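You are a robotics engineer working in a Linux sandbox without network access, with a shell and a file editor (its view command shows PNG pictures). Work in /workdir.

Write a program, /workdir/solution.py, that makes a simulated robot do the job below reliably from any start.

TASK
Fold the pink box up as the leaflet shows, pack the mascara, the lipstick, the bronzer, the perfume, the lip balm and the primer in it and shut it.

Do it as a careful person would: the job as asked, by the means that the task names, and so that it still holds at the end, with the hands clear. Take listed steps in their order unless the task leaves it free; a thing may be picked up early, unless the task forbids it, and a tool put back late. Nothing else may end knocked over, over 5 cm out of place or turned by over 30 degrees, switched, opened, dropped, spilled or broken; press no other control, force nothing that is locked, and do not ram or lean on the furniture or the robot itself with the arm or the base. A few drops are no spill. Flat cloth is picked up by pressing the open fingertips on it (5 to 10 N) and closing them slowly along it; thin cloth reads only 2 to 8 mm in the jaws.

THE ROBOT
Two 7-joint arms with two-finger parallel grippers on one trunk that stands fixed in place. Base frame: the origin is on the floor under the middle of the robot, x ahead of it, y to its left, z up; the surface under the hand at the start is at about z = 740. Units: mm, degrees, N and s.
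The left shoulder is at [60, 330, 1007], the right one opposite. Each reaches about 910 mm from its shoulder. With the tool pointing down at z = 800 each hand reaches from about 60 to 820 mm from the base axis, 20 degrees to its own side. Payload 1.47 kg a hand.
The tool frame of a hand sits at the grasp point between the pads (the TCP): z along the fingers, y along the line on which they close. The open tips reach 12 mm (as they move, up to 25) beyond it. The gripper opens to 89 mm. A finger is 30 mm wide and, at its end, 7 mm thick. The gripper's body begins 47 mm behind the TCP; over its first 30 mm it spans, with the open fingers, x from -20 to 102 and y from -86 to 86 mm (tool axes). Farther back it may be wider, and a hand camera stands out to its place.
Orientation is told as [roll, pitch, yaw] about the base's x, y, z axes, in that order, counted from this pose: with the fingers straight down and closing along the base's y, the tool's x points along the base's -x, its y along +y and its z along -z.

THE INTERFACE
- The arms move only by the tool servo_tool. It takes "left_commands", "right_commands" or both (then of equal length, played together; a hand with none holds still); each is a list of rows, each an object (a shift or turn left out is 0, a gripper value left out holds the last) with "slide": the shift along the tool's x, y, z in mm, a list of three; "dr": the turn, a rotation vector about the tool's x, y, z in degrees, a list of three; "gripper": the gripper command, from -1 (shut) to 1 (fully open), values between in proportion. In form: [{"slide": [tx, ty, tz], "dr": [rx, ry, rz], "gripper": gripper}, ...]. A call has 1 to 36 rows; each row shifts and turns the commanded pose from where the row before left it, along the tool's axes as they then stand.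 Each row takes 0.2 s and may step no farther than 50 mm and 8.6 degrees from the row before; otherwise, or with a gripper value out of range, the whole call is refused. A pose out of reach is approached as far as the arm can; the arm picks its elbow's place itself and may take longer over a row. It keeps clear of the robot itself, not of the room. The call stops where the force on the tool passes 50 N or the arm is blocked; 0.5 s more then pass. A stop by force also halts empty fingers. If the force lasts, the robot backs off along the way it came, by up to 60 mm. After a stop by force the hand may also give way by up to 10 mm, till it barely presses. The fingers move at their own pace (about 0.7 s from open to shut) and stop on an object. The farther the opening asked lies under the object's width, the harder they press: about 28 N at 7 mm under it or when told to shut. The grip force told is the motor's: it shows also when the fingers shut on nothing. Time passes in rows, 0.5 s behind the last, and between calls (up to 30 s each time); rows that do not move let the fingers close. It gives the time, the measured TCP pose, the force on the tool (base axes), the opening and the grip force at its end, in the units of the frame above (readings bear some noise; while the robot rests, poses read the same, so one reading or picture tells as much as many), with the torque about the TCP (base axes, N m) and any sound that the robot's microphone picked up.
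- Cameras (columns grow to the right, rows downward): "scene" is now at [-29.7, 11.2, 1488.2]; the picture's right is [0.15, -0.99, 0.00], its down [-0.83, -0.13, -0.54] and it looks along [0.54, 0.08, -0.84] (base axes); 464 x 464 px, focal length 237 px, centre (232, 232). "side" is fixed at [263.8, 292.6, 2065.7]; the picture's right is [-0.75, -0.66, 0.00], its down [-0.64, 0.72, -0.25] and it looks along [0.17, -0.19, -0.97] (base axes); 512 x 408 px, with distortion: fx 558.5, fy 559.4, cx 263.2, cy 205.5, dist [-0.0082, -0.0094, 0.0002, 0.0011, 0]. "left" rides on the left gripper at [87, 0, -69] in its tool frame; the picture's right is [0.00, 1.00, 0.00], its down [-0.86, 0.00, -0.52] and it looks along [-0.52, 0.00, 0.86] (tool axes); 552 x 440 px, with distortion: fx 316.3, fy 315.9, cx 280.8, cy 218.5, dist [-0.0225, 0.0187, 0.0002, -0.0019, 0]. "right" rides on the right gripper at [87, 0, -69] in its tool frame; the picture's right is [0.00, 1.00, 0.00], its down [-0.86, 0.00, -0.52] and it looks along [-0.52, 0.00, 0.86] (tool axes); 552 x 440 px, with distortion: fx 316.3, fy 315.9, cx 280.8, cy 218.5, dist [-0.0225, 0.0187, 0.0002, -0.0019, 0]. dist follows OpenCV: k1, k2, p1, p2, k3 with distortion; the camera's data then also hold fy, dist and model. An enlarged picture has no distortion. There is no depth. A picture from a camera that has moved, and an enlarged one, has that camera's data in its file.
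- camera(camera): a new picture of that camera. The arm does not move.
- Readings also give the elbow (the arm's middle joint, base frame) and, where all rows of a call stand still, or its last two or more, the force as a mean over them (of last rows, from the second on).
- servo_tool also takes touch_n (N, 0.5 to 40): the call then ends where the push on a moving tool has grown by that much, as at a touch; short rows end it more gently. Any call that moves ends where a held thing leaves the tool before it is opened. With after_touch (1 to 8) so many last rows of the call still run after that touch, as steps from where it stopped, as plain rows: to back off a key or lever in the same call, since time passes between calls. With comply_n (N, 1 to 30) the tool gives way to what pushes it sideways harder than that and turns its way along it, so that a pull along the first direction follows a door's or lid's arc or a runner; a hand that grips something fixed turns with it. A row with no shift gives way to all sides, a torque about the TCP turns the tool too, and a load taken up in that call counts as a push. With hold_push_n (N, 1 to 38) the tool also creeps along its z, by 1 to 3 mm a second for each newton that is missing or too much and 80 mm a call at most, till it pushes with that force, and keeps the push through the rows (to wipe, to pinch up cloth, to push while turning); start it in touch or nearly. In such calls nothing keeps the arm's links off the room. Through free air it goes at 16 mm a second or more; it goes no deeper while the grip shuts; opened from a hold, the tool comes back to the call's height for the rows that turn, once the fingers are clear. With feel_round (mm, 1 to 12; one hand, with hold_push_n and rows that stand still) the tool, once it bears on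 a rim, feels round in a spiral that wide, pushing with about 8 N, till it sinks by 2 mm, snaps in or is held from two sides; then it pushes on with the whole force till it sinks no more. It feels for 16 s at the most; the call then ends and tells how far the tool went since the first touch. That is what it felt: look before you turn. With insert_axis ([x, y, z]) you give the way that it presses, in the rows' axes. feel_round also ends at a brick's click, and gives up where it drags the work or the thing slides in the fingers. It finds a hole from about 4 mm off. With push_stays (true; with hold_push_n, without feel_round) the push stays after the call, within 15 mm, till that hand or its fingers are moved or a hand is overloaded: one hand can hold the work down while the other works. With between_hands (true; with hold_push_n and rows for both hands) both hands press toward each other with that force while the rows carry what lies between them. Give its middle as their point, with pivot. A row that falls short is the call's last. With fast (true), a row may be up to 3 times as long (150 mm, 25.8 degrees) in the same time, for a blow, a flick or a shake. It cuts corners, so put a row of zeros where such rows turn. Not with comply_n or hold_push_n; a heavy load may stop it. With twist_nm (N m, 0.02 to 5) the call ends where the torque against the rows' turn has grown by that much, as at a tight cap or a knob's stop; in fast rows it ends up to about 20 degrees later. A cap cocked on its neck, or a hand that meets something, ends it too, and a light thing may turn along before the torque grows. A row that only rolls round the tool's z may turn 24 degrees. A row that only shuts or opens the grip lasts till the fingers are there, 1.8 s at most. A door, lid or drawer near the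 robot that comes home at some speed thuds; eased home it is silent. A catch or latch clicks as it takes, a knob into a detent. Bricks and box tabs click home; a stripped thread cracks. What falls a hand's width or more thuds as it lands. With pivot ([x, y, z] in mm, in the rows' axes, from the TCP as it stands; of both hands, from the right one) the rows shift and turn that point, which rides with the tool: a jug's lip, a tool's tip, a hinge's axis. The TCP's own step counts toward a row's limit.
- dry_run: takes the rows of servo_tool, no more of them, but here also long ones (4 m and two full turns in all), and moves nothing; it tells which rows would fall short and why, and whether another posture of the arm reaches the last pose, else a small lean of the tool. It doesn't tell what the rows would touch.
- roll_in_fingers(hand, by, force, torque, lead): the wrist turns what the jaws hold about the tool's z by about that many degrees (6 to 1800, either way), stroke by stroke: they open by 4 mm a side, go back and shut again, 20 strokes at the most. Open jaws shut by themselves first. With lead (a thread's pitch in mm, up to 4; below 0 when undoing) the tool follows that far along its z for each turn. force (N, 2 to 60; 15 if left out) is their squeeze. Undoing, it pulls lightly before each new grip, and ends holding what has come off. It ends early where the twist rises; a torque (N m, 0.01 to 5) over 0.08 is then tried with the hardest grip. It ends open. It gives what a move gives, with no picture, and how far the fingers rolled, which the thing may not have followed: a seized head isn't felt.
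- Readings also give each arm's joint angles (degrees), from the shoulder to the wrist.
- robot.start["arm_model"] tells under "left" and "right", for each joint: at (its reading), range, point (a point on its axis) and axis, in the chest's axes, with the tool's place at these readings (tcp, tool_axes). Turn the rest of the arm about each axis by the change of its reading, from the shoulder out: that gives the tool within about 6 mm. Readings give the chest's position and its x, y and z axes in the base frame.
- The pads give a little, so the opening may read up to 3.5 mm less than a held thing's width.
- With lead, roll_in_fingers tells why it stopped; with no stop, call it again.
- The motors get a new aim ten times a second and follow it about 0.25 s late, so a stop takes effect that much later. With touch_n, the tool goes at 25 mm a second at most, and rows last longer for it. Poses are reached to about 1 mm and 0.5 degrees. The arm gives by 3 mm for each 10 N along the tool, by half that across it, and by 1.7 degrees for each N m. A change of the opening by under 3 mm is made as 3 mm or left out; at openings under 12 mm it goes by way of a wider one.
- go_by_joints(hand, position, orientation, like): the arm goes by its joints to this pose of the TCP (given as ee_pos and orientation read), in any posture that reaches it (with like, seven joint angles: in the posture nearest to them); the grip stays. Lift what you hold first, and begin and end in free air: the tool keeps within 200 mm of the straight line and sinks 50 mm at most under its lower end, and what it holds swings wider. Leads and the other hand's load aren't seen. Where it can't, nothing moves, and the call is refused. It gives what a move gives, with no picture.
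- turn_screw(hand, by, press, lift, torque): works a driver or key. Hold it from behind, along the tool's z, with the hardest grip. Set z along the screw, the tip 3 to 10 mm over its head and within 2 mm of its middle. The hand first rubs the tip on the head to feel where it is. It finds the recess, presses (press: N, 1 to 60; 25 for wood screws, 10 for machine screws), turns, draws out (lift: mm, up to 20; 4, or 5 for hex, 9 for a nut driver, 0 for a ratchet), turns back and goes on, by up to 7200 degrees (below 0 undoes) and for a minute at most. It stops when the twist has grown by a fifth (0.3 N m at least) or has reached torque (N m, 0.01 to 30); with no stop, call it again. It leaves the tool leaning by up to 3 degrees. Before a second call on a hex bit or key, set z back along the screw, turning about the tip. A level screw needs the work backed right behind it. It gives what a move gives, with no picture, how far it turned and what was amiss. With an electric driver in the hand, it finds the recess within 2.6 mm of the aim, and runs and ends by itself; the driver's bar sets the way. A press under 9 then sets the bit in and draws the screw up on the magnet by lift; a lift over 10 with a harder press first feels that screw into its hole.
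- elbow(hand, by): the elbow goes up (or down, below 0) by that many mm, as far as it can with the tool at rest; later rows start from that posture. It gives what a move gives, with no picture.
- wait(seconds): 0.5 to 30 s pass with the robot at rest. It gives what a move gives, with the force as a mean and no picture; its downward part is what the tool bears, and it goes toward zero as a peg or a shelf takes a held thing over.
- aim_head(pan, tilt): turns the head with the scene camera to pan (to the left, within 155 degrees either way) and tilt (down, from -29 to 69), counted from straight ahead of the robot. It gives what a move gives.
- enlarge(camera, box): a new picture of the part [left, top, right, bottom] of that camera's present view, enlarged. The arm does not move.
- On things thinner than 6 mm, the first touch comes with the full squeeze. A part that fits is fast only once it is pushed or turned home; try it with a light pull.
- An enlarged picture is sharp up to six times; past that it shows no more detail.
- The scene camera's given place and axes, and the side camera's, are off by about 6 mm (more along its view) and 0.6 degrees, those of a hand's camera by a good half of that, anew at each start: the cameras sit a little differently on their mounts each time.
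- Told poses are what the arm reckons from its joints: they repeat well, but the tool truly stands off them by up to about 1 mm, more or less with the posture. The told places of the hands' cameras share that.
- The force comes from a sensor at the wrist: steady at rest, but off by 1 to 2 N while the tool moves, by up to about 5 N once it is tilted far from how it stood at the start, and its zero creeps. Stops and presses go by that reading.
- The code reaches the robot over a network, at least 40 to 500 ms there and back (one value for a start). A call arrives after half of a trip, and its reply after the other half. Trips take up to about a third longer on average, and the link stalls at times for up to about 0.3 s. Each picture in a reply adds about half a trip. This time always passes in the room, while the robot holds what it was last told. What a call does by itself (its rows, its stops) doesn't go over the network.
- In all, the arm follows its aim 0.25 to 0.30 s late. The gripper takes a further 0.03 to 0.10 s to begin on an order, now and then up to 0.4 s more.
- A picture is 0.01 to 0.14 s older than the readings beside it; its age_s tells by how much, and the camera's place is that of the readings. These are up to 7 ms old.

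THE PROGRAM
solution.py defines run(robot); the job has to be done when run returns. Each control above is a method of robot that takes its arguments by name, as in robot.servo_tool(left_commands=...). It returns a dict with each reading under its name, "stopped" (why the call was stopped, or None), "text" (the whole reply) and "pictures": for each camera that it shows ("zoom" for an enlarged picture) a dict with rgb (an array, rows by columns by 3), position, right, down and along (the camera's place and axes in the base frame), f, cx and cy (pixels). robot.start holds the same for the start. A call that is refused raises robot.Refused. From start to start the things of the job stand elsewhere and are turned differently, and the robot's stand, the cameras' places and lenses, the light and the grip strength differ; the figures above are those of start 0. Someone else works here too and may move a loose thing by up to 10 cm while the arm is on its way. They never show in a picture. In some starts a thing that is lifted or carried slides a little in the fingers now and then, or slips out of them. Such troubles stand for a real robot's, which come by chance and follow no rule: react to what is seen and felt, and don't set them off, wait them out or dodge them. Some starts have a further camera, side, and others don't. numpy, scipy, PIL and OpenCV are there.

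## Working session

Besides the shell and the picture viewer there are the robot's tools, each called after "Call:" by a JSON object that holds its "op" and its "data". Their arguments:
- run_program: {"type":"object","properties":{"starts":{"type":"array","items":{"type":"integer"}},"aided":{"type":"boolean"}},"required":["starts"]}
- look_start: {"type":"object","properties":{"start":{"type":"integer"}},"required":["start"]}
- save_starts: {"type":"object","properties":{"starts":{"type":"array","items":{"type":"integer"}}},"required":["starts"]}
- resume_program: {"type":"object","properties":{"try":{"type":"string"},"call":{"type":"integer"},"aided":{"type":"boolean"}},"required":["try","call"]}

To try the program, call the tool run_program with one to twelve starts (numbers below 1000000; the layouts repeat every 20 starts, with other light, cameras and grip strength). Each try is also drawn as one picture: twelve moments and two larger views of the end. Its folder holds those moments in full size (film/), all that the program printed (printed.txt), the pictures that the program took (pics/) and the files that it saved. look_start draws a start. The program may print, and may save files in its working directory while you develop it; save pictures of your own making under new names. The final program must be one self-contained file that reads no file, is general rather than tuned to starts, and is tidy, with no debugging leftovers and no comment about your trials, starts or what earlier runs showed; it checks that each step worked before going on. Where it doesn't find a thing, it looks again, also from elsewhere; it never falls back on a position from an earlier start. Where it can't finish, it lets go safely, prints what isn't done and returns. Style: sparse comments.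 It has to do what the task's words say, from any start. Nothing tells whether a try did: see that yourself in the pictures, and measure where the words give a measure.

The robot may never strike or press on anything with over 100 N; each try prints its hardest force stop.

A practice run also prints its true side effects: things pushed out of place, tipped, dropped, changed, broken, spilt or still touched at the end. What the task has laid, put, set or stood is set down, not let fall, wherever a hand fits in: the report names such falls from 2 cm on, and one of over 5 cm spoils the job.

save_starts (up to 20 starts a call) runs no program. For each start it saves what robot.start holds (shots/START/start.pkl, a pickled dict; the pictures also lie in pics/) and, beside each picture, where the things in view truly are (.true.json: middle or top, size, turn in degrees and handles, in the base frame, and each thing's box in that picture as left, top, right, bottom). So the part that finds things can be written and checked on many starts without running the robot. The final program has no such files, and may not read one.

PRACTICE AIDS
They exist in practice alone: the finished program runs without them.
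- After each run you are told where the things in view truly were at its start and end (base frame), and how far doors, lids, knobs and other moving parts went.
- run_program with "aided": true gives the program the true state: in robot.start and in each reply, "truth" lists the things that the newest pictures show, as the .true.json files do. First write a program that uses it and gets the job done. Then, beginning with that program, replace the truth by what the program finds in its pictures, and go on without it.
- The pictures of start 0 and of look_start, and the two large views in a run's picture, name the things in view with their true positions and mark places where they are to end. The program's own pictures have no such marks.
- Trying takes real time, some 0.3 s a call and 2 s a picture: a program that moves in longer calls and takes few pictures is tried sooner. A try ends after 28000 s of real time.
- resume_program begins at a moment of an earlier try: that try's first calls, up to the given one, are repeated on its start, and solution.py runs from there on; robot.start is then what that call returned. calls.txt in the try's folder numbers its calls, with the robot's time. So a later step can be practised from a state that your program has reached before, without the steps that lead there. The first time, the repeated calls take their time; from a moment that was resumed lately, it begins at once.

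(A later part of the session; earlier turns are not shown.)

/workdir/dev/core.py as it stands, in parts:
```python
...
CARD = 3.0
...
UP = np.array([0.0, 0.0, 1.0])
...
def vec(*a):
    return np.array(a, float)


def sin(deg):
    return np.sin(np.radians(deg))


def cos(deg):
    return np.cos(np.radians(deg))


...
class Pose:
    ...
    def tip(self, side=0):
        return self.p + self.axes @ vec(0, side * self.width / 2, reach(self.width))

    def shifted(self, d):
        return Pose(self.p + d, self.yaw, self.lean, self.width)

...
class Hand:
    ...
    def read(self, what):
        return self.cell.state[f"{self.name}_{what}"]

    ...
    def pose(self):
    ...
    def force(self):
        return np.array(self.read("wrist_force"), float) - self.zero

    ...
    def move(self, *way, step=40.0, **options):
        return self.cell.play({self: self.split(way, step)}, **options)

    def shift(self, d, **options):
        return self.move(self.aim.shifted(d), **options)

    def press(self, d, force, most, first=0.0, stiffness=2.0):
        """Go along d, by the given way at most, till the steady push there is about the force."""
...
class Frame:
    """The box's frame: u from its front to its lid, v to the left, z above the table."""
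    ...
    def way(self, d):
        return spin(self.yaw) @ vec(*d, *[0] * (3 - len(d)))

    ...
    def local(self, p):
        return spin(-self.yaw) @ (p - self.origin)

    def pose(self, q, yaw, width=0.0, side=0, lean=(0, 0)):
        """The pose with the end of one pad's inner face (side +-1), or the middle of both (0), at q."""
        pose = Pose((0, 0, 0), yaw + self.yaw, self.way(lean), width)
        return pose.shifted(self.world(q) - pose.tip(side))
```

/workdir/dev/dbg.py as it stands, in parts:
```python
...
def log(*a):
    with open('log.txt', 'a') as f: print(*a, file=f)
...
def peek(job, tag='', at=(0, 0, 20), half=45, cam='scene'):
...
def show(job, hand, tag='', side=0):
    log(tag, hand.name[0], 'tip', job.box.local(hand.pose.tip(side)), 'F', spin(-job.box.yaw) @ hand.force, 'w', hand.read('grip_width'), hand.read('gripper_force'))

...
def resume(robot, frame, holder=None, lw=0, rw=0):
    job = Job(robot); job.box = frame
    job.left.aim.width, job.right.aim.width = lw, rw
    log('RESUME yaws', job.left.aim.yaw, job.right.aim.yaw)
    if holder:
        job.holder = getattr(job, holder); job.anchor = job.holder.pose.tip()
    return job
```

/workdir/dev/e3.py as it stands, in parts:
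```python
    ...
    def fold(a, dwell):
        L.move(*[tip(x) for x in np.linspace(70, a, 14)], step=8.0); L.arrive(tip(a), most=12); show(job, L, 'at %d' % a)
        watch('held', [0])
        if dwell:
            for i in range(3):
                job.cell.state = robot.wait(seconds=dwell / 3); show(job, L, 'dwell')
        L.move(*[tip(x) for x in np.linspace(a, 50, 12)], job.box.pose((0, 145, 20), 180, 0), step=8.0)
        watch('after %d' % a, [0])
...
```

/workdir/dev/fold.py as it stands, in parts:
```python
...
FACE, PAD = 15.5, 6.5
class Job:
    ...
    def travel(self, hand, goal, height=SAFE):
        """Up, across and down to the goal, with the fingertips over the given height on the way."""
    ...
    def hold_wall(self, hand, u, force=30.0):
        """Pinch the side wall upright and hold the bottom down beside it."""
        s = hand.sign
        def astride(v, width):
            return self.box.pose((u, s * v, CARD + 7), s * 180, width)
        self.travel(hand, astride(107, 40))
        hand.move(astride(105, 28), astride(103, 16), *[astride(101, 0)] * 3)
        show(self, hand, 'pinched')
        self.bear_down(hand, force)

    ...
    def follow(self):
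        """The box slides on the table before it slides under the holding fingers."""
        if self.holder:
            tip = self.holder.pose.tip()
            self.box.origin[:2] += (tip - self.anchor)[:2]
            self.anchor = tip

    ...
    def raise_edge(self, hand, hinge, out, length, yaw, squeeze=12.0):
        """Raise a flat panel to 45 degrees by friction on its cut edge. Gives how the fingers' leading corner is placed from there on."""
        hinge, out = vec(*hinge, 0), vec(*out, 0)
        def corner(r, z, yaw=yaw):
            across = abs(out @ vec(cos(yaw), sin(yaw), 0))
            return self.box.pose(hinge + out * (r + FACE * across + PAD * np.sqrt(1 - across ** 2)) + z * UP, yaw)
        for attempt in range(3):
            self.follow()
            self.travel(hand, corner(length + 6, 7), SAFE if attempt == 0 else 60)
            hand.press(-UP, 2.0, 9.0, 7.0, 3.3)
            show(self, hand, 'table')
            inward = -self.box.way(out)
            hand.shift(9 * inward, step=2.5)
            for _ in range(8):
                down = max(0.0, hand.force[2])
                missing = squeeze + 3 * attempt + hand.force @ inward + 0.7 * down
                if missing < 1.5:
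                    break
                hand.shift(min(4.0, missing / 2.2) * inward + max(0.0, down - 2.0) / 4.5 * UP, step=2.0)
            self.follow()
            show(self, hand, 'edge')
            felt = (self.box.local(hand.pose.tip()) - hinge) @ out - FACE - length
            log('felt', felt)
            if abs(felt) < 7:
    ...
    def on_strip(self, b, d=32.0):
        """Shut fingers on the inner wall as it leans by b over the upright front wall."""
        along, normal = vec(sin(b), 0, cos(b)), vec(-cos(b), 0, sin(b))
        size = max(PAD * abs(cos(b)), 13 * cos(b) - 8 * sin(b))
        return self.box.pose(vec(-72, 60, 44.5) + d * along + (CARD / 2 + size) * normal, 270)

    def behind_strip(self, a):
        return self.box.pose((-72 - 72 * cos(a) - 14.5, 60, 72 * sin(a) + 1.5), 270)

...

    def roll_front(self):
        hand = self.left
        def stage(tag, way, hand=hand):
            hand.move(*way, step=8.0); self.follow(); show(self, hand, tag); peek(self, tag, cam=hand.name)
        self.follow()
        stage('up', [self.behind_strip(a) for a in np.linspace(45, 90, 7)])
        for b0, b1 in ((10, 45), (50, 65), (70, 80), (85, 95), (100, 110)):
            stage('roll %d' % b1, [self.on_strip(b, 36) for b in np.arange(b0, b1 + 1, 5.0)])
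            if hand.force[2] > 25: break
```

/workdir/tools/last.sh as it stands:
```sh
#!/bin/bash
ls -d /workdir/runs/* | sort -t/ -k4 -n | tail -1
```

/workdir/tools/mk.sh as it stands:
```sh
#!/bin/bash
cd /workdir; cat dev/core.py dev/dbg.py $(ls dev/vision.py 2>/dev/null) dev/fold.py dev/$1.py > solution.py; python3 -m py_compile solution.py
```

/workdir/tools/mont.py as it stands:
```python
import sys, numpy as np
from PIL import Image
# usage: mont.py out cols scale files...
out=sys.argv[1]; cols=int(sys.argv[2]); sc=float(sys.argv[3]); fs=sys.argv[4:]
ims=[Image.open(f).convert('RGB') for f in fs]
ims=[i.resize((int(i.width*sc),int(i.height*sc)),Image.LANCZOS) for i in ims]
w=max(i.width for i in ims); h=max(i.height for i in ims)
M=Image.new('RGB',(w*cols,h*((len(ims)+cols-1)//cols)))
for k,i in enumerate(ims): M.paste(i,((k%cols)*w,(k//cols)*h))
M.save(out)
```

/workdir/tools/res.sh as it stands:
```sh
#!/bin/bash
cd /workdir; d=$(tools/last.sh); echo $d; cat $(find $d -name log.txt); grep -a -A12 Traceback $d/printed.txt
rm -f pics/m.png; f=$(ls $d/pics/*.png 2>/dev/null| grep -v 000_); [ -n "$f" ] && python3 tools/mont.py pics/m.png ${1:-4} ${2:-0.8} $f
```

Call:
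{"op": "resume_program", "data": {"try": "033_start0", "call": 54, "aided": true}}

```text
start 0: the program ran to its end; ended at 177 s after 38 calls; force stops 0; side effects: sample box right side is still touched; picture: runs/036_start0/film.png
truly, at the start (base frame, mm): pink box middle [430.0, 180.0, 741.0], turned -91.0 degrees; mascara middle [505.0, -78.0, 757.0], turned -105.0 degrees; pink box inside top [431.0, 180.0, 743.0], turned -91.0 degrees; lipstick middle [582.0, -86.0, 758.0], turned -105.0 degrees; bronzer middle [425.0, -30.0, 757.0], turned -105.0 degrees; perfume middle [558.0, -177.0, 761.0], turned -105.0 degrees; lip balm middle [460.0, -163.0, 758.0], turned -105.0 degrees; primer middle [398.0, -122.0, 760.0], turned -105.0 degrees; pink box right side middle [428.0, 57.0, 741.0], turned to 0.0 degrees (shut 90.0, open 0.0); pink box back wall middle [523.0, 179.0, 741.0], turned to -0.0 degrees (shut 90.0, open 0.0); pink box right back ear middle [521.0, 56.0, 741.0], turned to 0.0 degrees (shut 90.0, open 0.0); pink box front wall middle [336.0, 181.0, 741.0], turned to -0.0 degrees (shut 90.0, open 0.0); pink box right front ear middle [333.0, 58.0, 741.0], turned to 0.0 degrees (shut 90.0, open 0.0); pink box wall top middle [311.0, 181.0, 741.0], turned to -0.0 degrees (shut 90.0, open 0.0); small work board middle [486.0, -104.0, 744.0], turned -105.0 degrees; pink box inner wall middle [287.0, 181.0, 741.0], turned to -0.0 degrees (shut 90.0, open 0.0)
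truly, at the end (base frame, mm): pink box middle [451.0, 218.0, 741.0], turned -90.0 degrees; mascara middle [505.0, -78.0, 757.0], turned -105.0 degrees; pink box inside top [453.0, 218.0, 743.0], turned -90.0 degrees; lipstick middle [582.0, -86.0, 758.0], turned -105.0 degrees; bronzer middle [425.0, -30.0, 757.0], turned -105.0 degrees; perfume middle [558.0, -177.0, 761.0], turned -105.0 degrees; lip balm middle [460.0, -163.0, 758.0], turned -105.0 degrees; primer middle [398.0, -122.0, 760.0], turned -105.0 degrees; pink box right side middle [452.0, 116.0, 763.0], turned to 88.9 degrees (shut 90.0, open 0.0); pink box left side middle [451.0, 326.0, 762.0], turned to 71.4 degrees (shut 90.0, open 0.0); pink box right back ear middle [520.0, 140.0, 763.0], turned to 89.3 degrees (shut 90.0, open 0.0); pink box left back ear middle [520.0, 303.0, 770.0], turned to 88.9 degrees (shut 90.0, open 0.0); pink box right front ear middle [383.0, 143.0, 764.0], turned to 89.4 degrees (shut 90.0, open 0.0); pink box left front ear middle [383.0, 300.0, 770.0], turned to 88.9 degrees (shut 90.0, open 0.0); pink box back wall middle [545.0, 218.0, 742.0], turned to 0.0 degrees (shut 90.0, open 0.0); pink box front wall middle [358.0, 218.0, 742.0], turned to -0.0 degrees (shut 90.0, open 0.0)
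truly, parts that move: pink box right side turns from 90 (shut) to 0 (open) degrees: 0 at the start, 0 to 140.6 on the way, 88.9 at the end; pink box back wall turns from 90 (shut) to 0 (open) degrees: -0 at the start, -0 to -0 on the way, 0 at the end; pink box right back ear turns from 90 (shut) to 0 (open) degrees: 0 at the start, -11 to 172 on the way, 89.3 at the end; pink box front wall turns from 90 (shut) to 0 (open) degrees: -0 at the start, -0 to -0 on the way, -0 at the end; pink box right front ear turns from 90 (shut) to 0 (open) degrees: 0 at the start, -11 to 172 on the way, 89.4 at the end; pink box wall top turns from 90 (shut) to 0 (open) degrees: -0 at the start, -0 to -0 on the way, 0 at the end; pink box inner wall turns from 90 (shut) to 0 (open) degrees: -0 at the start, -0 to -0 on the way, -0 at the end; pink box left side turns from 90 (shut) to 0 (open) degrees: 0 at the start, 0 to 139.3 on the way, 71.4 at the end
```

```bash
cd /workdir; tools/res.sh 4 0.7; tail -3 $(tools/last.sh)/calls.txt
```

```text
/workdir/runs/036_start0
RESUME yaws 270.0986037124962 -269.99982546685334
ear r tip [-33.2 -86.3  12.7] F [-1.7  2.4  0.9] w 0.0 23.1
SEE ear t=113 bwall=0 fwall=0 Lbear=-1 Lfear=-1 Lside=71 Rfear=172 Rside=54 walltop=-0 [([453.0, 215.0, 741.0], -90.0, 0)]
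SEE ear free t=115 fwall=0 innerwall=-0 Lbear=-1 Lfear=-1 Lside=71 Rfear=90 Rside=55 walltop=-0 [([453.0, 215.0, 741.0], -90.0, 0)]
ear r tip [ 32.6 -86.2  12.8] F [1.6 2.  1.4] w 0.0 22.4
SEE ear t=126 bwall=0 fwall=0 Lbear=-1 Lfear=-1 Lside=71 Rbear=172 Rfear=90 Rside=54 [([453.0, 215.0, 741.0], -90.0, 0)]
SEE ear free t=128 bwall=0 Lbear=-1 Lfear=-1 Lside=71 lid=-0 Rbear=90 Rlidwing=0 Rside=55 [([453.0, 215.0, 741.0], -90.0, 0)]
pinched r tip [  11.3 -100.3   13. ] F [-1.  -2.2  5.3] w 2.9 24.7
hold r tip [ 11.8 -99.2  13. ] F [-1.9 -3.7 27.9] w 2.9 25.3
FRAME (array([453.5, 214.8]), 0.0) -> [451. 217.] 0.0 bwall=0 fwall=0 Lfear=-1 Lside=71 Rbear=89 Rfear=89 Rside=89 walltop=0
ear l tip [33.3 86.8 12.3] F [ 0.7 -1.4  1.3] w 0.0 22.2
SEE ear t=154 bwall=0 fwall=-0 Lbear=172 Lfear=-1 Lside=60 Rbear=89 Rfear=89 Rside=89 [([451.0, 217.0, 741.0], -90.0, 0)]
SEE ear free t=156 bwall=0 Lbear=89 Llidwing=0 Lside=59 lid=-0 Rbear=89 Rfear=89 Rside=89 [([451.0, 217.0, 741.0], -90.0, 0)]
ear l tip [-32.5  86.3  11.2] F [-1.7 -2.4  0.4] w 0.0 23.1
SEE ear t=167 fwall=0 Lbear=89 Lfear=172 Lside=56 Rbear=89 Rfear=89 Rside=89 walltop=0 [([451.0, 218.0, 741.0], -90.0, 0)]
SEE ear free t=169 fwall=0 innerwall=-0 Lfear=89 Lside=56 Rbear=89 Rfear=89 Rside=89 walltop=0 [([451.0, 218.0, 741.0], -90.0, 0)]
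FRAME (array([451.2, 217.4]), 0.0) -> [451. 218.] 0.0 bwall=0 fwall=-0 Lbear=89 Lfear=89 Lside=71 Rbear=89 Rfear=89 Rside=89
90 175.3 s servo_tool
91 176.5 s servo_tool
92 176.5 s camera
```

View /workdir/pics/m.png

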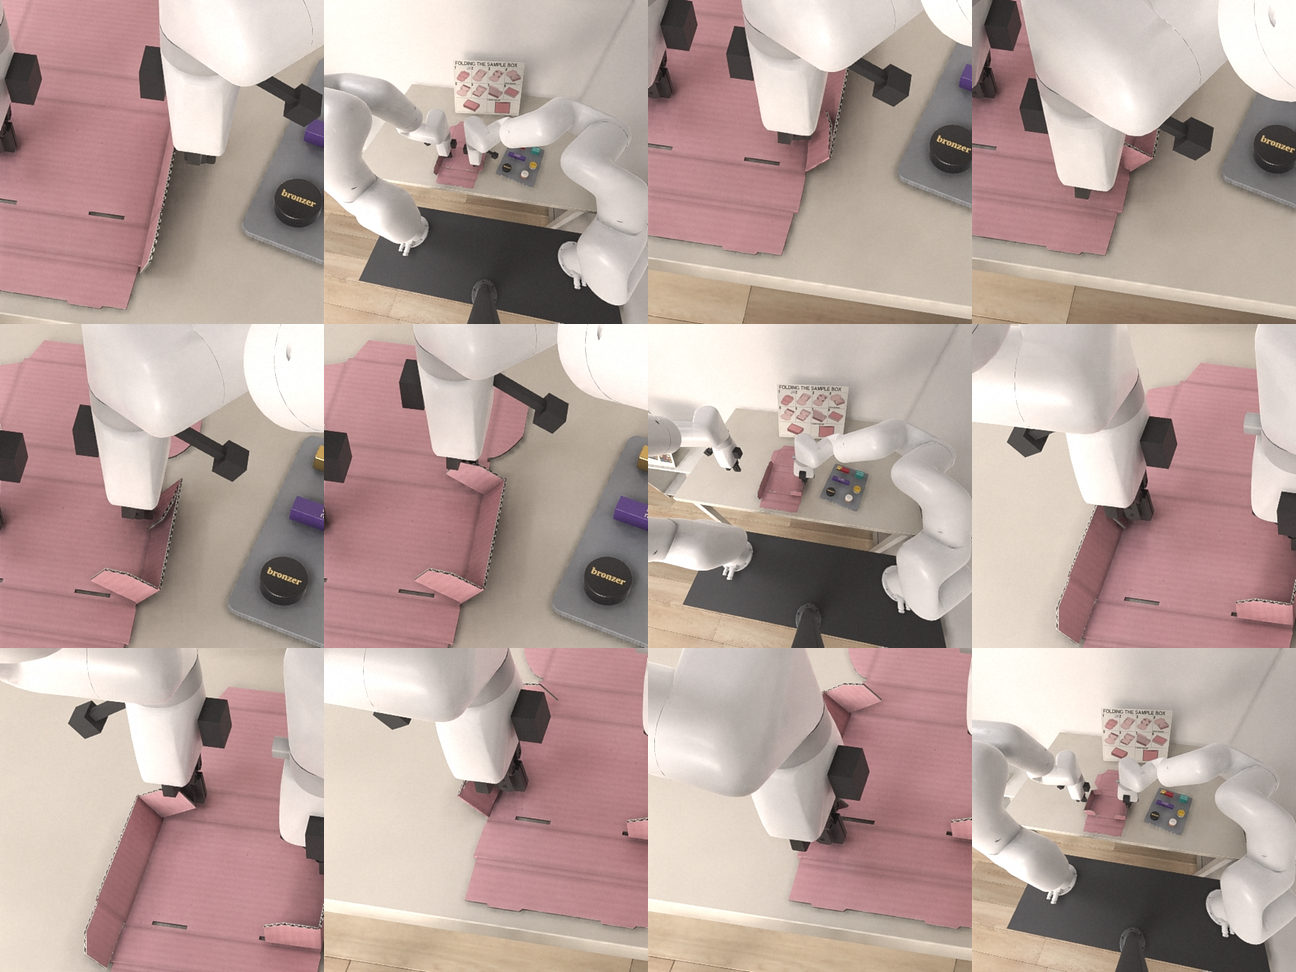

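```bash
cd /workdir; cat > dev/e8.py <<'EOF'

def run(robot):
    job = resume(robot, Frame(451.2, 217.8, 0), 'right', 0, 0)
    L, R = job.left, job.right
    hand = L; self = job
    hinge, out, length, yaw = vec(-72, -62, 0), vec(-1, 0, 0), 89, 180
    def corner(r, z, yaw=yaw):
        return self.box.pose(hinge + out * (r + FACE) + z * UP, yaw)
    self.travel(hand, corner(length + 6, 7))
    hand.press(-UP, 2.0, 9.0, 7.0, 3.3)
    show(self, hand, 'table')
    inward = -self.box.way(out)
    hand.shift(9 * inward, step=2.5); show(self, hand, 'in'); show(self, R, 'holder')
    for _ in range(8):
        down = max(0.0, hand.force[2])
        missing = 12 + hand.force @ inward + 0.7 * down
        if missing < 1.5:
            break
        hand.shift(min(4.0, missing / 2.2) * inward + max(0.0, down - 2.0) / 4.5 * UP, step=2.0); show(self, hand, 'in')
    self.follow()
    felt = (self.box.local(hand.pose.tip()) - hinge) @ out - FACE - length
    give = hand.aim.p - corner(length + felt, 0).p
    log('felt', felt, 'give', give)
    for a in (1, 2, 4, 6, 9, 12, 16, 20, 25):
        hand.move(corner(felt + length * cos(a), length * sin(a)).shifted(give), step=5)
        show(self, hand, 'a=%d' % a); peek(self, '', (-130, -100, 5), 25)
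EOF
tools/mk.sh e8
```

```text
(no output)
```

Call:
{"op": "resume_program", "data": {"try": "036_start0", "call": 92, "aided": true}}

```text
start 0: the program ran to its end; ended at 199 s after 26 calls; force stops 0; side effects: sample box inner is still touched; sample box right side is still touched; picture: runs/037_start0/film.png
truly, at the start (base frame, mm): pink box middle [430.0, 180.0, 741.0], turned -91.0 degrees; mascara middle [505.0, -78.0, 757.0], turned -105.0 degrees; pink box inside top [431.0, 180.0, 743.0], turned -91.0 degrees; lipstick middle [582.0, -86.0, 758.0], turned -105.0 degrees; bronzer middle [425.0, -30.0, 757.0], turned -105.0 degrees; perfume middle [558.0, -177.0, 761.0], turned -105.0 degrees; lip balm middle [460.0, -163.0, 758.0], turned -105.0 degrees; primer middle [398.0, -122.0, 760.0], turned -105.0 degrees; pink box right side middle [428.0, 57.0, 741.0], turned to 0.0 degrees (shut 90.0, open 0.0); pink box back wall middle [523.0, 179.0, 741.0], turned to -0.0 degrees (shut 90.0, open 0.0); pink box right back ear middle [521.0, 56.0, 741.0], turned to 0.0 degrees (shut 90.0, open 0.0); pink box front wall middle [336.0, 181.0, 741.0], turned to -0.0 degrees (shut 90.0, open 0.0); pink box right front ear middle [333.0, 58.0, 741.0], turned to 0.0 degrees (shut 90.0, open 0.0); pink box wall top middle [311.0, 181.0, 741.0], turned to -0.0 degrees (shut 90.0, open 0.0); small work board middle [486.0, -104.0, 744.0], turned -105.0 degrees; pink box inner wall middle [287.0, 181.0, 741.0], turned to -0.0 degrees (shut 90.0, open 0.0)
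truly, at the end (base frame, mm): pink box middle [456.0, 218.0, 741.0], turned -91.0 degrees; mascara middle [505.0, -78.0, 757.0], turned -105.0 degrees; pink box inside top [458.0, 218.0, 743.0], turned -91.0 degrees; lipstick middle [582.0, -86.0, 758.0], turned -105.0 degrees; bronzer middle [425.0, -30.0, 757.0], turned -105.0 degrees; perfume middle [558.0, -177.0, 761.0], turned -105.0 degrees; lip balm middle [460.0, -163.0, 758.0], turned -105.0 degrees; primer middle [398.0, -122.0, 760.0], turned -105.0 degrees; pink box right side middle [455.0, 116.0, 763.0], turned to 88.6 degrees (shut 90.0, open 0.0); pink box right back ear middle [524.0, 140.0, 763.0], turned to 89.3 degrees (shut 90.0, open 0.0); pink box inner wall middle [319.0, 220.0, 766.0], turned to 11.3 degrees (shut 90.0, open 0.0); pink box right front ear middle [387.0, 144.0, 764.0], turned to 89.4 degrees (shut 90.0, open 0.0); pink box wall top middle [339.0, 220.0, 752.0], turned to 12.5 degrees (shut 90.0, open 0.0); pink box front wall middle [364.0, 219.0, 746.0], turned to 12.1 degrees (shut 90.0, open 0.0); pink box back wall middle [550.0, 217.0, 741.0], turned to 0.0 degrees (shut 90.0, open 0.0); pink box right lid wing middle [639.0, 103.0, 742.0], turned to 0.0 degrees (shut 90.0, open 0.0)
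truly, parts that move: pink box right side turns from 90 (shut) to 0 (open) degrees: 0 at the start, 0 to 89.7 on the way, 88.6 at the end; pink box back wall turns from 90 (shut) to 0 (open) degrees: -0 at the start, -0 to -0 on the way, 0 at the end; pink box right back ear turns from 90 (shut) to 0 (open) degrees: 0 at the start, -0.7 to 172 on the way, 89.3 at the end; pink box front wall turns from 90 (shut) to 0 (open) degrees: -0 at the start, -0 to 12.1 on the way, 12.1 at the end; pink box right front ear turns from 90 (shut) to 0 (open) degrees: 0 at the start, -0.7 to 172 on the way, 89.4 at the end; pink box wall top turns from 90 (shut) to 0 (open) degrees: -0 at the start, -0 to 12.5 on the way, 12.5 at the end; pink box inner wall turns from 90 (shut) to 0 (open) degrees: -0 at the start, -0 to 11.3 on the way, 11.3 at the end; pink box left side turns from 90 (shut) to 0 (open) degrees: 71.1 at the start, 55.7 to 92.1 on the way, 71.4 at the end
```

```bash
cd /workdir; tools/res.sh 4 0.7; tail -28 $(tools/last.sh)/calls.txt | head -12
```

```text
/workdir/runs/037_start0
RESUME yaws 270.0 -179.9952001666694
table l tip [-182.3  -62.3   -0.5] F [-0.2 -0.9  1.8] w 0.0 22.8
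in l tip [-179.6  -60.9   -0.3] F [-14.1  -1.1   9.5] w 0.0 22.0
holder r tip [  15.2 -101.3   12.3] F [-0.5 -0.9 28.5] w 2.9 25.0
in l tip [-178.2  -60.8   -0.4] F [-14.8  -1.1   6.9] w 0.0 22.0
in l tip [-178.   -60.6   -0.4] F [-13.8  -0.6   4.9] w 0.0 21.7
in l tip [-177.   -59.6   -0.3] F [-13.3  -0.5   2.5] w 0.0 21.8
felt 2.9739129914998443 give [ 7.3 -0.1  1.4]
a=1 l tip [-179.2  -59.6   -0.2] F [-11.9   0.2   0.1] w 0.0 22.4
SEE  t=191 bwall=0 fwall=0 innerwall=-0 Rbear=89 Rfear=89 Rlidwing=0 Rside=89 walltop=-0 [([456.0, 218.0, 742.0], -91.0, 0)]
a=2 l tip [-179.   -59.5    2.4] F [-9.8  0.9 -0.1] w 0.0 22.1
SEE  t=192 bwall=0 fwall=1 innerwall=0 Rbear=89 Rfear=89 Rlidwing=0 Rside=89 walltop=0 [([456.0, 218.0, 741.0], -91.0, 0)]
a=4 l tip [-178.7  -59.5    5.1] F [-9.9  1.3 -0.2] w 0.0 21.5
SEE  t=193 bwall=0 fwall=2 innerwall=1 Rbear=89 Rfear=89 Rlidwing=0 Rside=89 walltop=1 [([456.0, 218.0, 742.0], -91.0, 0)]
a=6 l tip [-178.2  -59.4    8.5] F [-8.9  1.3  0. ] w 0.0 22.3
SEE  t=194 bwall=0 fwall=4 innerwall=2 Rbear=89 Rfear=89 Rlidwing=0 Rside=89 walltop=2 [([456.0, 218.0, 741.0], -91.0, 0)]
a=9 l tip [-177.4  -59.4   13.5] F [-8.9  1.6  0.1] w 0.0 21.6
SEE  t=194 bwall=0 fwall=5 innerwall=3 Rbear=89 Rfear=89 Rlidwing=0 Rside=89 walltop=4 [([456.0, 218.0, 741.0], -91.0, 0)]
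a=12 l tip [-176.6  -59.7   18. ] F [-10.6   1.2   0.6] w 0.0 22.3
SEE  t=195 bwall=0 fwall=6 innerwall=5 Rbear=89 Rfear=89 Rlidwing=0 Rside=89 walltop=6 [([456.0, 218.0, 741.0], -91.0, 0)]
a=16 l tip [-174.7  -59.5   23.7] F [-10.9   1.5   1.4] w 0.0 22.0
SEE  t=196 bwall=0 fwall=7 innerwall=7 Rbear=89 Rfear=89 Rlidwing=0 Rside=89 walltop=8 [([456.0, 218.0, 741.0], -91.0, 0)]
a=20 l tip [-172.5  -59.6   29.8] F [-10.3   2.2   1.8] w 0.0 22.0
SEE  t=197 bwall=0 fwall=9 innerwall=10 Rbear=89 Rfear=89 Rlidwing=0 Rside=89 walltop=10 [([456.0, 218.0, 741.0], -91.0, 0)]
a=25 l tip [-169.1  -59.7   37.3] F [-9.1  0.8  1.9] w 0.0 22.2
SEE  t=198 bwall=0 fwall=12 innerwall=11 Rbear=89 Rfear=89 Rlidwing=0 Rside=89 walltop=12 [([456.0, 218.0, 741.0], -91.0, 0)]
91 176.5 s servo_tool
92 176.5 s camera
93 181.0 s servo_tool
94 184.0 s servo_tool
95 185.2 s servo_tool
96 186.0 s servo_tool
97 187.4 s servo_tool
98 188.4 s servo_tool
99 189.2 s servo_tool
100 190.0 s servo_tool
101 190.8 s servo_tool
102 190.9 s enlarge
```

View /workdir/pics/m.png

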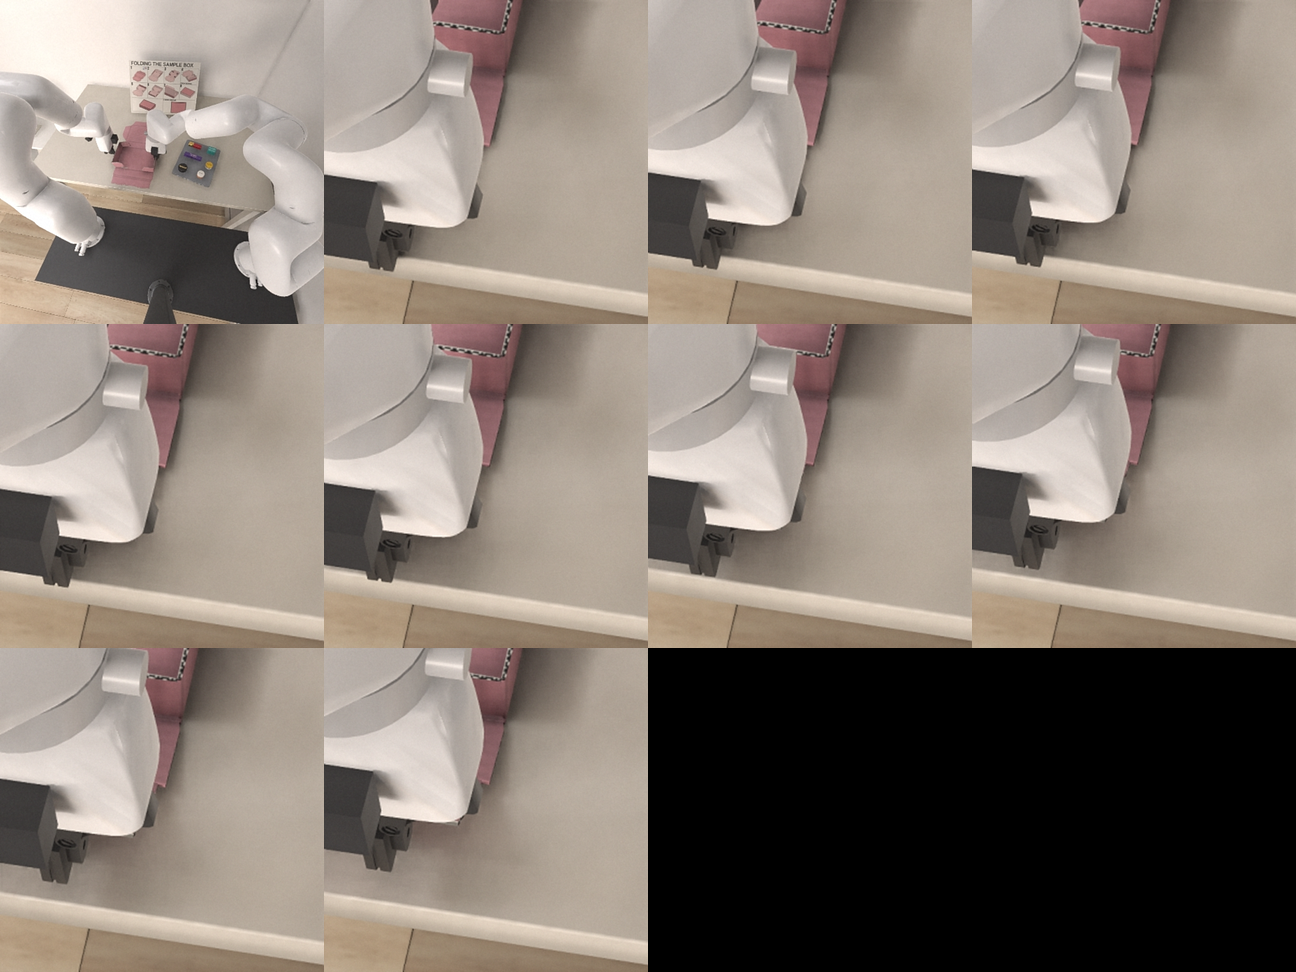

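```bash
cd /workdir; python3 - <<'EOF'
s=open('dev/fold.py').read()
old=s[s.index("    def behind_strip("):]
new='''    def roll_front(self):
        hand = self.left
        corner = self.raise_edge(hand, (-72, -55), (-1, 0), 89.0, 180, 10.0)
        def lift(a):
            z = np.interp(a, [45, 65], [89, 76]) * sin(a) + CARD / 2 * (1 - cos(a))
            pose = corner(89 * cos(a) + np.interp(a, [65, 80], [1.5, 4.5]), z, np.interp(a, [60, 80], [180, 270]), np.interp(a, [45, 70], [1, 0]))
            return pose.shifted(self.box.way((0, np.interp(a, [55, 88], [0, 115]))))
        def stage(tag, way, hand=hand):
            hand.move(*way, step=8.0); self.follow(); show(self, hand, tag); peek(self, tag, cam=hand.name)
        stage('up', [lift(a) for a in np.linspace(45, 88, 15)[1:]])
        for b0, b1 in ((20, 45), (50, 65), (70, 80), (85, 95), (100, 110)):
            stage('roll %d' % b1, [self.on_strip(b, 36) for b in np.arange(b0, b1 + 1, 5.0)])
            if hand.force[2] > 25: break
'''
s=s.replace(old,new)
s=s.replace("missing = squeeze + 3 * attempt +","missing = squeeze + attempt +")
s=s.replace("for attempt in range(3):","for attempt in range(4):")
s=s.replace('''        self.travel(hand, astride(107, 40))
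        hand.move(astride(105, 28), astride(103, 16), *[astride(101, 0)] * 3)''','''        self.travel(hand, astride(114, 60))
        hand.move(astride(110, 44), astride(106, 28), astride(103, 16), *[astride(101, 0)] * 3)''')
open('dev/fold.py','w').write(s)
EOF
cat > dev/e5.py <<'EOF'

def run(robot):
    job = resume(robot, Frame(451.2, 217.8, 0), 'right', 0, 0)
    L, R = job.left, job.right
    job.roll_front()
EOF
tools/mk.sh e5
```

```text
(no output)
```

Call:
{"op": "resume_program", "data": {"try": "036_start0", "call": 92, "aided": true}}

```text
start 0: the program ran to its end; ended at 221 s after 28 calls; force stops 0; side effects: sample box inner is still touched; sample box right side is still touched; picture: runs/038_start0/film.png
truly, at the start (base frame, mm): pink box middle [430.0, 180.0, 741.0], turned -91.0 degrees; mascara middle [505.0, -78.0, 757.0], turned -105.0 degrees; pink box inside top [431.0, 180.0, 743.0], turned -91.0 degrees; lipstick middle [582.0, -86.0, 758.0], turned -105.0 degrees; bronzer middle [425.0, -30.0, 757.0], turned -105.0 degrees; perfume middle [558.0, -177.0, 761.0], turned -105.0 degrees; lip balm middle [460.0, -163.0, 758.0], turned -105.0 degrees; primer middle [398.0, -122.0, 760.0], turned -105.0 degrees; pink box right side middle [428.0, 57.0, 741.0], turned to 0.0 degrees (shut 90.0, open 0.0); pink box back wall middle [523.0, 179.0, 741.0], turned to -0.0 degrees (shut 90.0, open 0.0); pink box right back ear middle [521.0, 56.0, 741.0], turned to 0.0 degrees (shut 90.0, open 0.0); pink box front wall middle [336.0, 181.0, 741.0], turned to -0.0 degrees (shut 90.0, open 0.0); pink box right front ear middle [333.0, 58.0, 741.0], turned to 0.0 degrees (shut 90.0, open 0.0); pink box wall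 top middle [311.0, 181.0, 741.0], turned to -0.0 degrees (shut 90.0, open 0.0); small work board middle [486.0, -104.0, 744.0], turned -105.0 degrees; pink box inner wall middle [287.0, 181.0, 741.0], turned to -0.0 degrees (shut 90.0, open 0.0)
truly, at the end (base frame, mm): pink box middle [462.0, 223.0, 741.0], turned -94.0 degrees; mascara middle [505.0, -78.0, 757.0], turned -105.0 degrees; pink box inside top [464.0, 223.0, 743.0], turned -94.0 degrees; lipstick middle [582.0, -86.0, 758.0], turned -105.0 degrees; bronzer middle [425.0, -30.0, 757.0], turned -105.0 degrees; perfume middle [558.0, -177.0, 761.0], turned -105.0 degrees; lip balm middle [460.0, -163.0, 758.0], turned -105.0 degrees; primer middle [398.0, -122.0, 760.0], turned -105.0 degrees; pink box right side middle [454.0, 122.0, 763.0], turned to 88.0 degrees (shut 90.0, open 0.0); pink box left front ear middle [415.0, 306.0, 763.0], turned to 123.2 degrees (shut 90.0, open 0.0); pink box inner wall middle [418.0, 227.0, 784.0], turned to 11.6 degrees (shut 90.0, open 0.0); pink box right back ear middle [524.0, 140.0, 764.0], turned to 89.3 degrees (shut 90.0, open 0.0); pink box wall top middle [394.0, 229.0, 785.0], turned to 83.5 degrees (shut 90.0, open 0.0); pink box front wall middle [391.0, 229.0, 763.0], turned to 89.6 degrees (shut 90.0, open 0.0); pink box left side middle [470.0, 325.0, 763.0], turned to 90.3 degrees (shut 90.0, open 0.0); pink box right front ear middle [390.0, 154.0, 764.0], turned to 94.1 degrees (shut 90.0, open 0.0)
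truly, parts that move: pink box right side turns from 90 (shut) to 0 (open) degrees: 0 at the start, 0 to 88.9 on the way, 88 at the end; pink box back wall turns from 90 (shut) to 0 (open) degrees: -0 at the start, -0 to -0 on the way, 0 at the end; pink box right back ear turns from 90 (shut) to 0 (open) degrees: 0 at the start, 0 to 89.3 on the way, 89.3 at the end; pink box front wall turns from 90 (shut) to 0 (open) degrees: -0 at the start, -0 to 90.9 on the way, 89.6 at the end; pink box right front ear turns from 90 (shut) to 0 (open) degrees: 0 at the start, 0 to 97.4 on the way, 94.1 at the end; pink box wall top turns from 90 (shut) to 0 (open) degrees: -0 at the start, -0 to 83.5 on the way, 83.5 at the end; pink box inner wall turns from 90 (shut) to 0 (open) degrees: -0 at the start, -1.1 to 13 on the way, 11.6 at the end; pink box left side turns from 90 (shut) to 0 (open) degrees: 71.4 at the start, 71.4 to 90.3 on the way, 90.3 at the end
```

```bash
cd /workdir; tools/res.sh 4 0.7; tail -14 $(tools/last.sh)/calls.txt
```

```text
/workdir/runs/038_start0
RESUME yaws 270.0 -179.9952001666694
table l tip [-182.1  -55.7   -0.6] F [-0.1 -0.3  1.4] w 0.0 22.6
edge l tip [-179.7  -53.8   -0.5] F [-12.6  -0.2   4.6] w 0.0 22.4
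felt 3.2006107739168783
lifted l tip [-145.7  -55.5   64.5] F [ 0.  -0.1 -0.1] w 0.0 22.6
table l tip [-182.4  -55.3   -0.3] F [-0.5  0.1  2.6] w 0.0 22.5
edge l tip [-179.2  -53.8   -0.2] F [-14.9  -2.1   7.1] w 0.0 21.7
felt 2.6602978589496615
lifted l tip [-148.9  -54.2   62. ] F [-4.3  1.2  1.2] w 0.0 21.8
up l tip [-89.   54.8  81.1] F [-3.9 -4.5  6.6] w 0.0 22.7
SEE up t=214 bwall=0 fwall=60 innerwall=10 Lfear=89 Rbear=89 Rfear=89 Rside=88 walltop=20 [([463.0, 224.0, 741.0], -95.0, 0)]
roll 45 l tip [-47.3  59.   80.8] F [-0.1 -2.9  8.7] w 0.0 22.4
SEE roll 45 t=216 fwall=87 innerwall=12 Lfear=91 Lside=71 Rbear=89 Rfear=89 Rside=88 walltop=22 [([463.0, 224.0, 741.0], -95.0, 0)]
roll 65 l tip [-40.6  60.7  67.5] F [-2.2 -0.3  6.5] w 0.0 23.2
SEE roll 65 t=217 fwall=91 innerwall=13 Lfear=101 Lside=71 Rbear=89 Rfear=97 Rside=88 walltop=34 [([462.0, 223.0, 741.0], -95.0, 0)]
roll 80 l tip [-34.3  60.2  58.8] F [-0.1 -1.2  7.8] w 0.0 22.4
SEE roll 80 t=218 fwall=91 innerwall=13 Lfear=110 Lside=73 Rbear=89 Rfear=97 Rside=88 walltop=53 [([462.0, 223.0, 741.0], -95.0, 0)]
roll 95 l tip [-31.4  59.9  50.6] F [ 1.8 -0.3  9.7] w 0.0 22.0
SEE roll 95 t=220 fwall=91 innerwall=13 Lfear=119 Lside=80 Rbear=89 Rfear=97 Rside=88 walltop=68 [([462.0, 223.0, 741.0], -95.0, 0)]
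roll 110 l tip [-31.7  59.7  44.5] F [ 2.5 -1.5 11.9] w 0.0 21.9
SEE roll 110 t=221 fwall=90 innerwall=12 Lfear=123 Lside=90 Rbear=89 Rfear=94 Rside=88 walltop=83 [([462.0, 223.0, 741.0], -94.0, 0)]
107 203.4 s servo_tool
108 207.9 s servo_tool
109 213.5 s servo_tool
110 213.5 s camera
111 215.8 s servo_tool
112 215.8 s camera
113 217.2 s servo_tool
114 217.3 s camera
115 218.5 s servo_tool
116 218.6 s camera
117 219.8 s servo_tool
118 219.8 s camera
119 221.1 s servo_tool
120 221.1 s camera
```

View /workdir/pics/m.png

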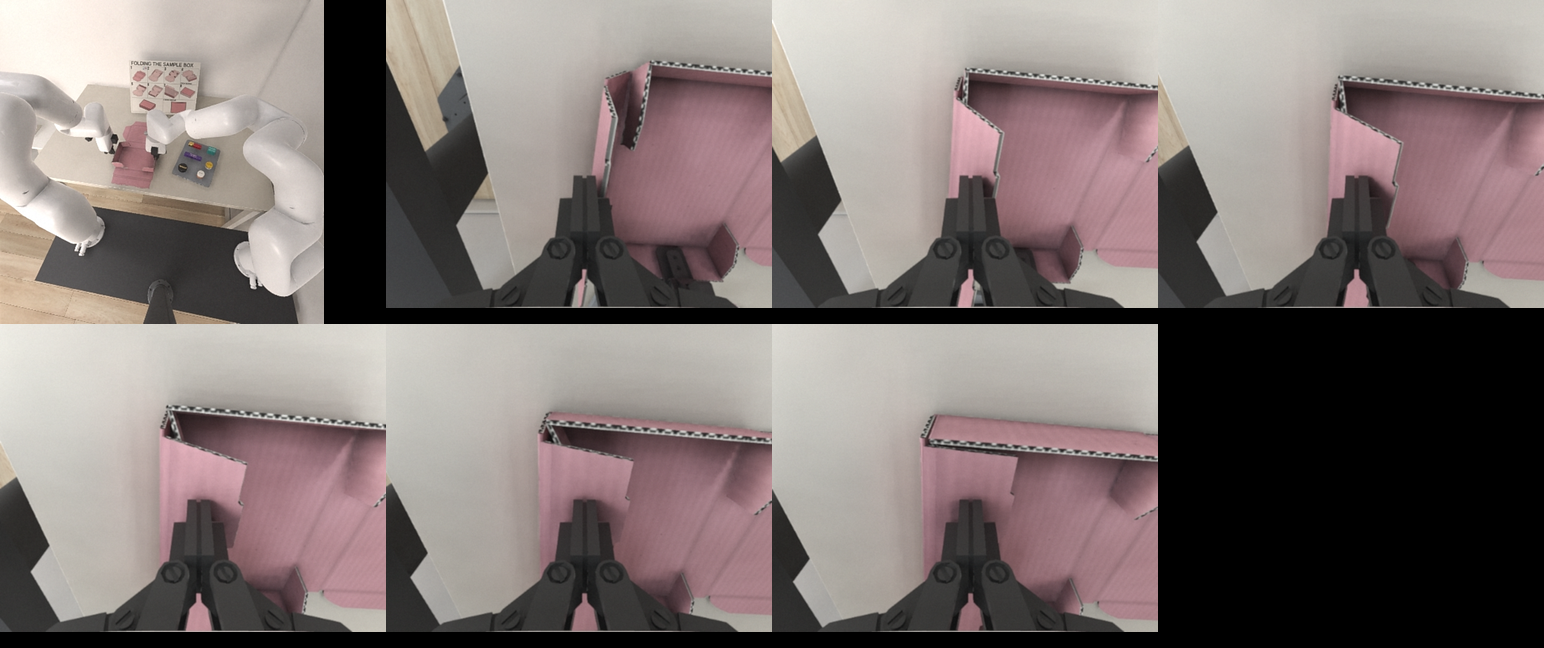

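```bash
cd /workdir; cat > dev/e8.py <<'EOF'

def run(robot):
    job = resume(robot, Frame(462, 223, -4.4), 'right', 0, 0)
    L, R = job.left, job.right
    hand = L
    log(R.pose.p, R.pose.yaw)
    show(job, L, 'start')
    def stage(tag, way, hand=hand):
        hand.move(*way, step=3.0); job.follow(); log('aim', job.box.local(hand.aim.tip())); show(job, hand, tag); peek(job, tag, cam=hand.name)
    at = lambda u, z: job.box.pose((u, 52, z), 270)
    for u, z in ((-38, 38), (-39, 33), (-41, 28), (-44, 23), (-48, 18), (-52, 14), (-56, 12)):
        stage('%d %d' % (u, z), [at(u, z)])
        if hand.force[2] > 28: break
EOF
tools/mk.sh e8
```

```text
(no output)
```

Call:
{"op": "resume_program", "data": {"try": "038_start0", "call": 120, "aided": true}}

```text
start 0: the program ran to its end; ended at 223 s after 2 calls; force stops 0; side effects: sample box inner is still touched; sample box right side is still touched; picture: runs/039_start0/film.png
truly, at the start (base frame, mm): pink box middle [430.0, 180.0, 741.0], turned -91.0 degrees; mascara middle [505.0, -78.0, 757.0], turned -105.0 degrees; pink box inside top [431.0, 180.0, 743.0], turned -91.0 degrees; lipstick middle [582.0, -86.0, 758.0], turned -105.0 degrees; bronzer middle [425.0, -30.0, 757.0], turned -105.0 degrees; perfume middle [558.0, -177.0, 761.0], turned -105.0 degrees; lip balm middle [460.0, -163.0, 758.0], turned -105.0 degrees; primer middle [398.0, -122.0, 760.0], turned -105.0 degrees; pink box right side middle [428.0, 57.0, 741.0], turned to 0.0 degrees (shut 90.0, open 0.0); pink box back wall middle [523.0, 179.0, 741.0], turned to -0.0 degrees (shut 90.0, open 0.0); pink box right back ear middle [521.0, 56.0, 741.0], turned to 0.0 degrees (shut 90.0, open 0.0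); pink box front wall middle [336.0, 181.0, 741.0], turned to -0.0 degrees (shut 90.0, open 0.0); pink box right front ear middle [333.0, 58.0, 741.0], turned to 0.0 degrees (shut 90.0, open 0.0); pink box wall top middle [311.0, 181.0, 741.0], turned to -0.0 degrees (shut 90.0, open 0.0); small work board middle [486.0, -104.0, 744.0], turned -105.0 degrees; pink box inner wall middle [287.0, 181.0, 741.0], turned to -0.0 degrees (shut 90.0, open 0.0)
truly, at the end (base frame, mm): pink box middle [462.0, 223.0, 741.0], turned -94.0 degrees; mascara middle [505.0, -78.0, 757.0], turned -105.0 degrees; pink box inside top [464.0, 223.0, 743.0], turned -94.0 degrees; lipstick middle [582.0, -86.0, 758.0], turned -105.0 degrees; bronzer middle [425.0, -30.0, 757.0], turned -105.0 degrees; perfume middle [558.0, -177.0, 761.0], turned -105.0 degrees; lip balm middle [460.0, -163.0, 758.0], turned -105.0 degrees; primer middle [398.0, -122.0, 760.0], turned -105.0 degrees; pink box right side middle [454.0, 122.0, 763.0], turned to 88.4 degrees (shut 90.0, open 0.0); pink box left front ear middle [416.0, 306.0, 762.0], turned to 125.1 degrees (shut 90.0, open 0.0); pink box inner wall middle [419.0, 227.0, 783.0], turned to 11.3 degrees (shut 90.0, open 0.0); pink box right back ear middle [524.0, 141.0, 764.0], turned to 89.3 degrees (shut 90.0, open 0.0); pink box wall top middle [395.0, 229.0, 785.0], turned to 84.6 degrees (shut 90.0, open 0.0); pink box front wall middle [391.0, 229.0, 763.0], turned to 90.9 degrees (shut 90.0, open 0.0); pink box left side middle [470.0, 324.0, 763.0], turned to 91.9 degrees (shut 90.0, open 0.0); pink box right front ear middle [391.0, 154.0, 764.0], turned to 95.6 degrees (shut 90.0, open 0.0)
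truly, parts that move: pink box right side turns from 90 (shut) to 0 (open) degrees: 0 at the start, 0 to 88.9 on the way, 88.4 at the end; pink box back wall turns from 90 (shut) to 0 (open) degrees: -0 at the start, -0 to -0 on the way, 0 at the end; pink box right back ear turns from 90 (shut) to 0 (open) degrees: 0 at the start, 0 to 89.3 on the way, 89.3 at the end; pink box front wall turns from 90 (shut) to 0 (open) degrees: -0 at the start, -0 to 90.9 on the way, 90.9 at the end; pink box right front ear turns from 90 (shut) to 0 (open) degrees: 0 at the start, 0 to 97.4 on the way, 95.6 at the end; pink box wall top turns from 90 (shut) to 0 (open) degrees: -0 at the start, -0 to 84.6 on the way, 84.6 at the end; pink box inner wall turns from 90 (shut) to 0 (open) degrees: -0 at the start, -1.1 to 13 on the way, 11.3 at the end; pink box left side turns from 90 (shut) to 0 (open) degrees: 71.4 at the start, 71.4 to 91.9 on the way, 91.9 at the end
```

```bash
cd /workdir; tools/res.sh 4 0.7
```

```text
/workdir/runs/039_start0
RESUME yaws 270.49877825308636 -181.68673406654125
[467.9 120.1 775.7] -181.68673406654125
start l tip [-44.7  55.8  44.4] F [ 2.3 -1.3 11.8] w 0.0 21.6
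aim [-38.  52.  38.]
-38 38 l tip [-41.2  54.7  42.9] F [-10.3   5.   28.1] w 0.0 21.9
SEE -38 38 t=223 fwall=91 innerwall=11 Lfear=125 Lside=92 Rbear=89 Rfear=96 Rside=88 walltop=85 [([462.0, 223.0, 741.0], -94.0, 0)]
```

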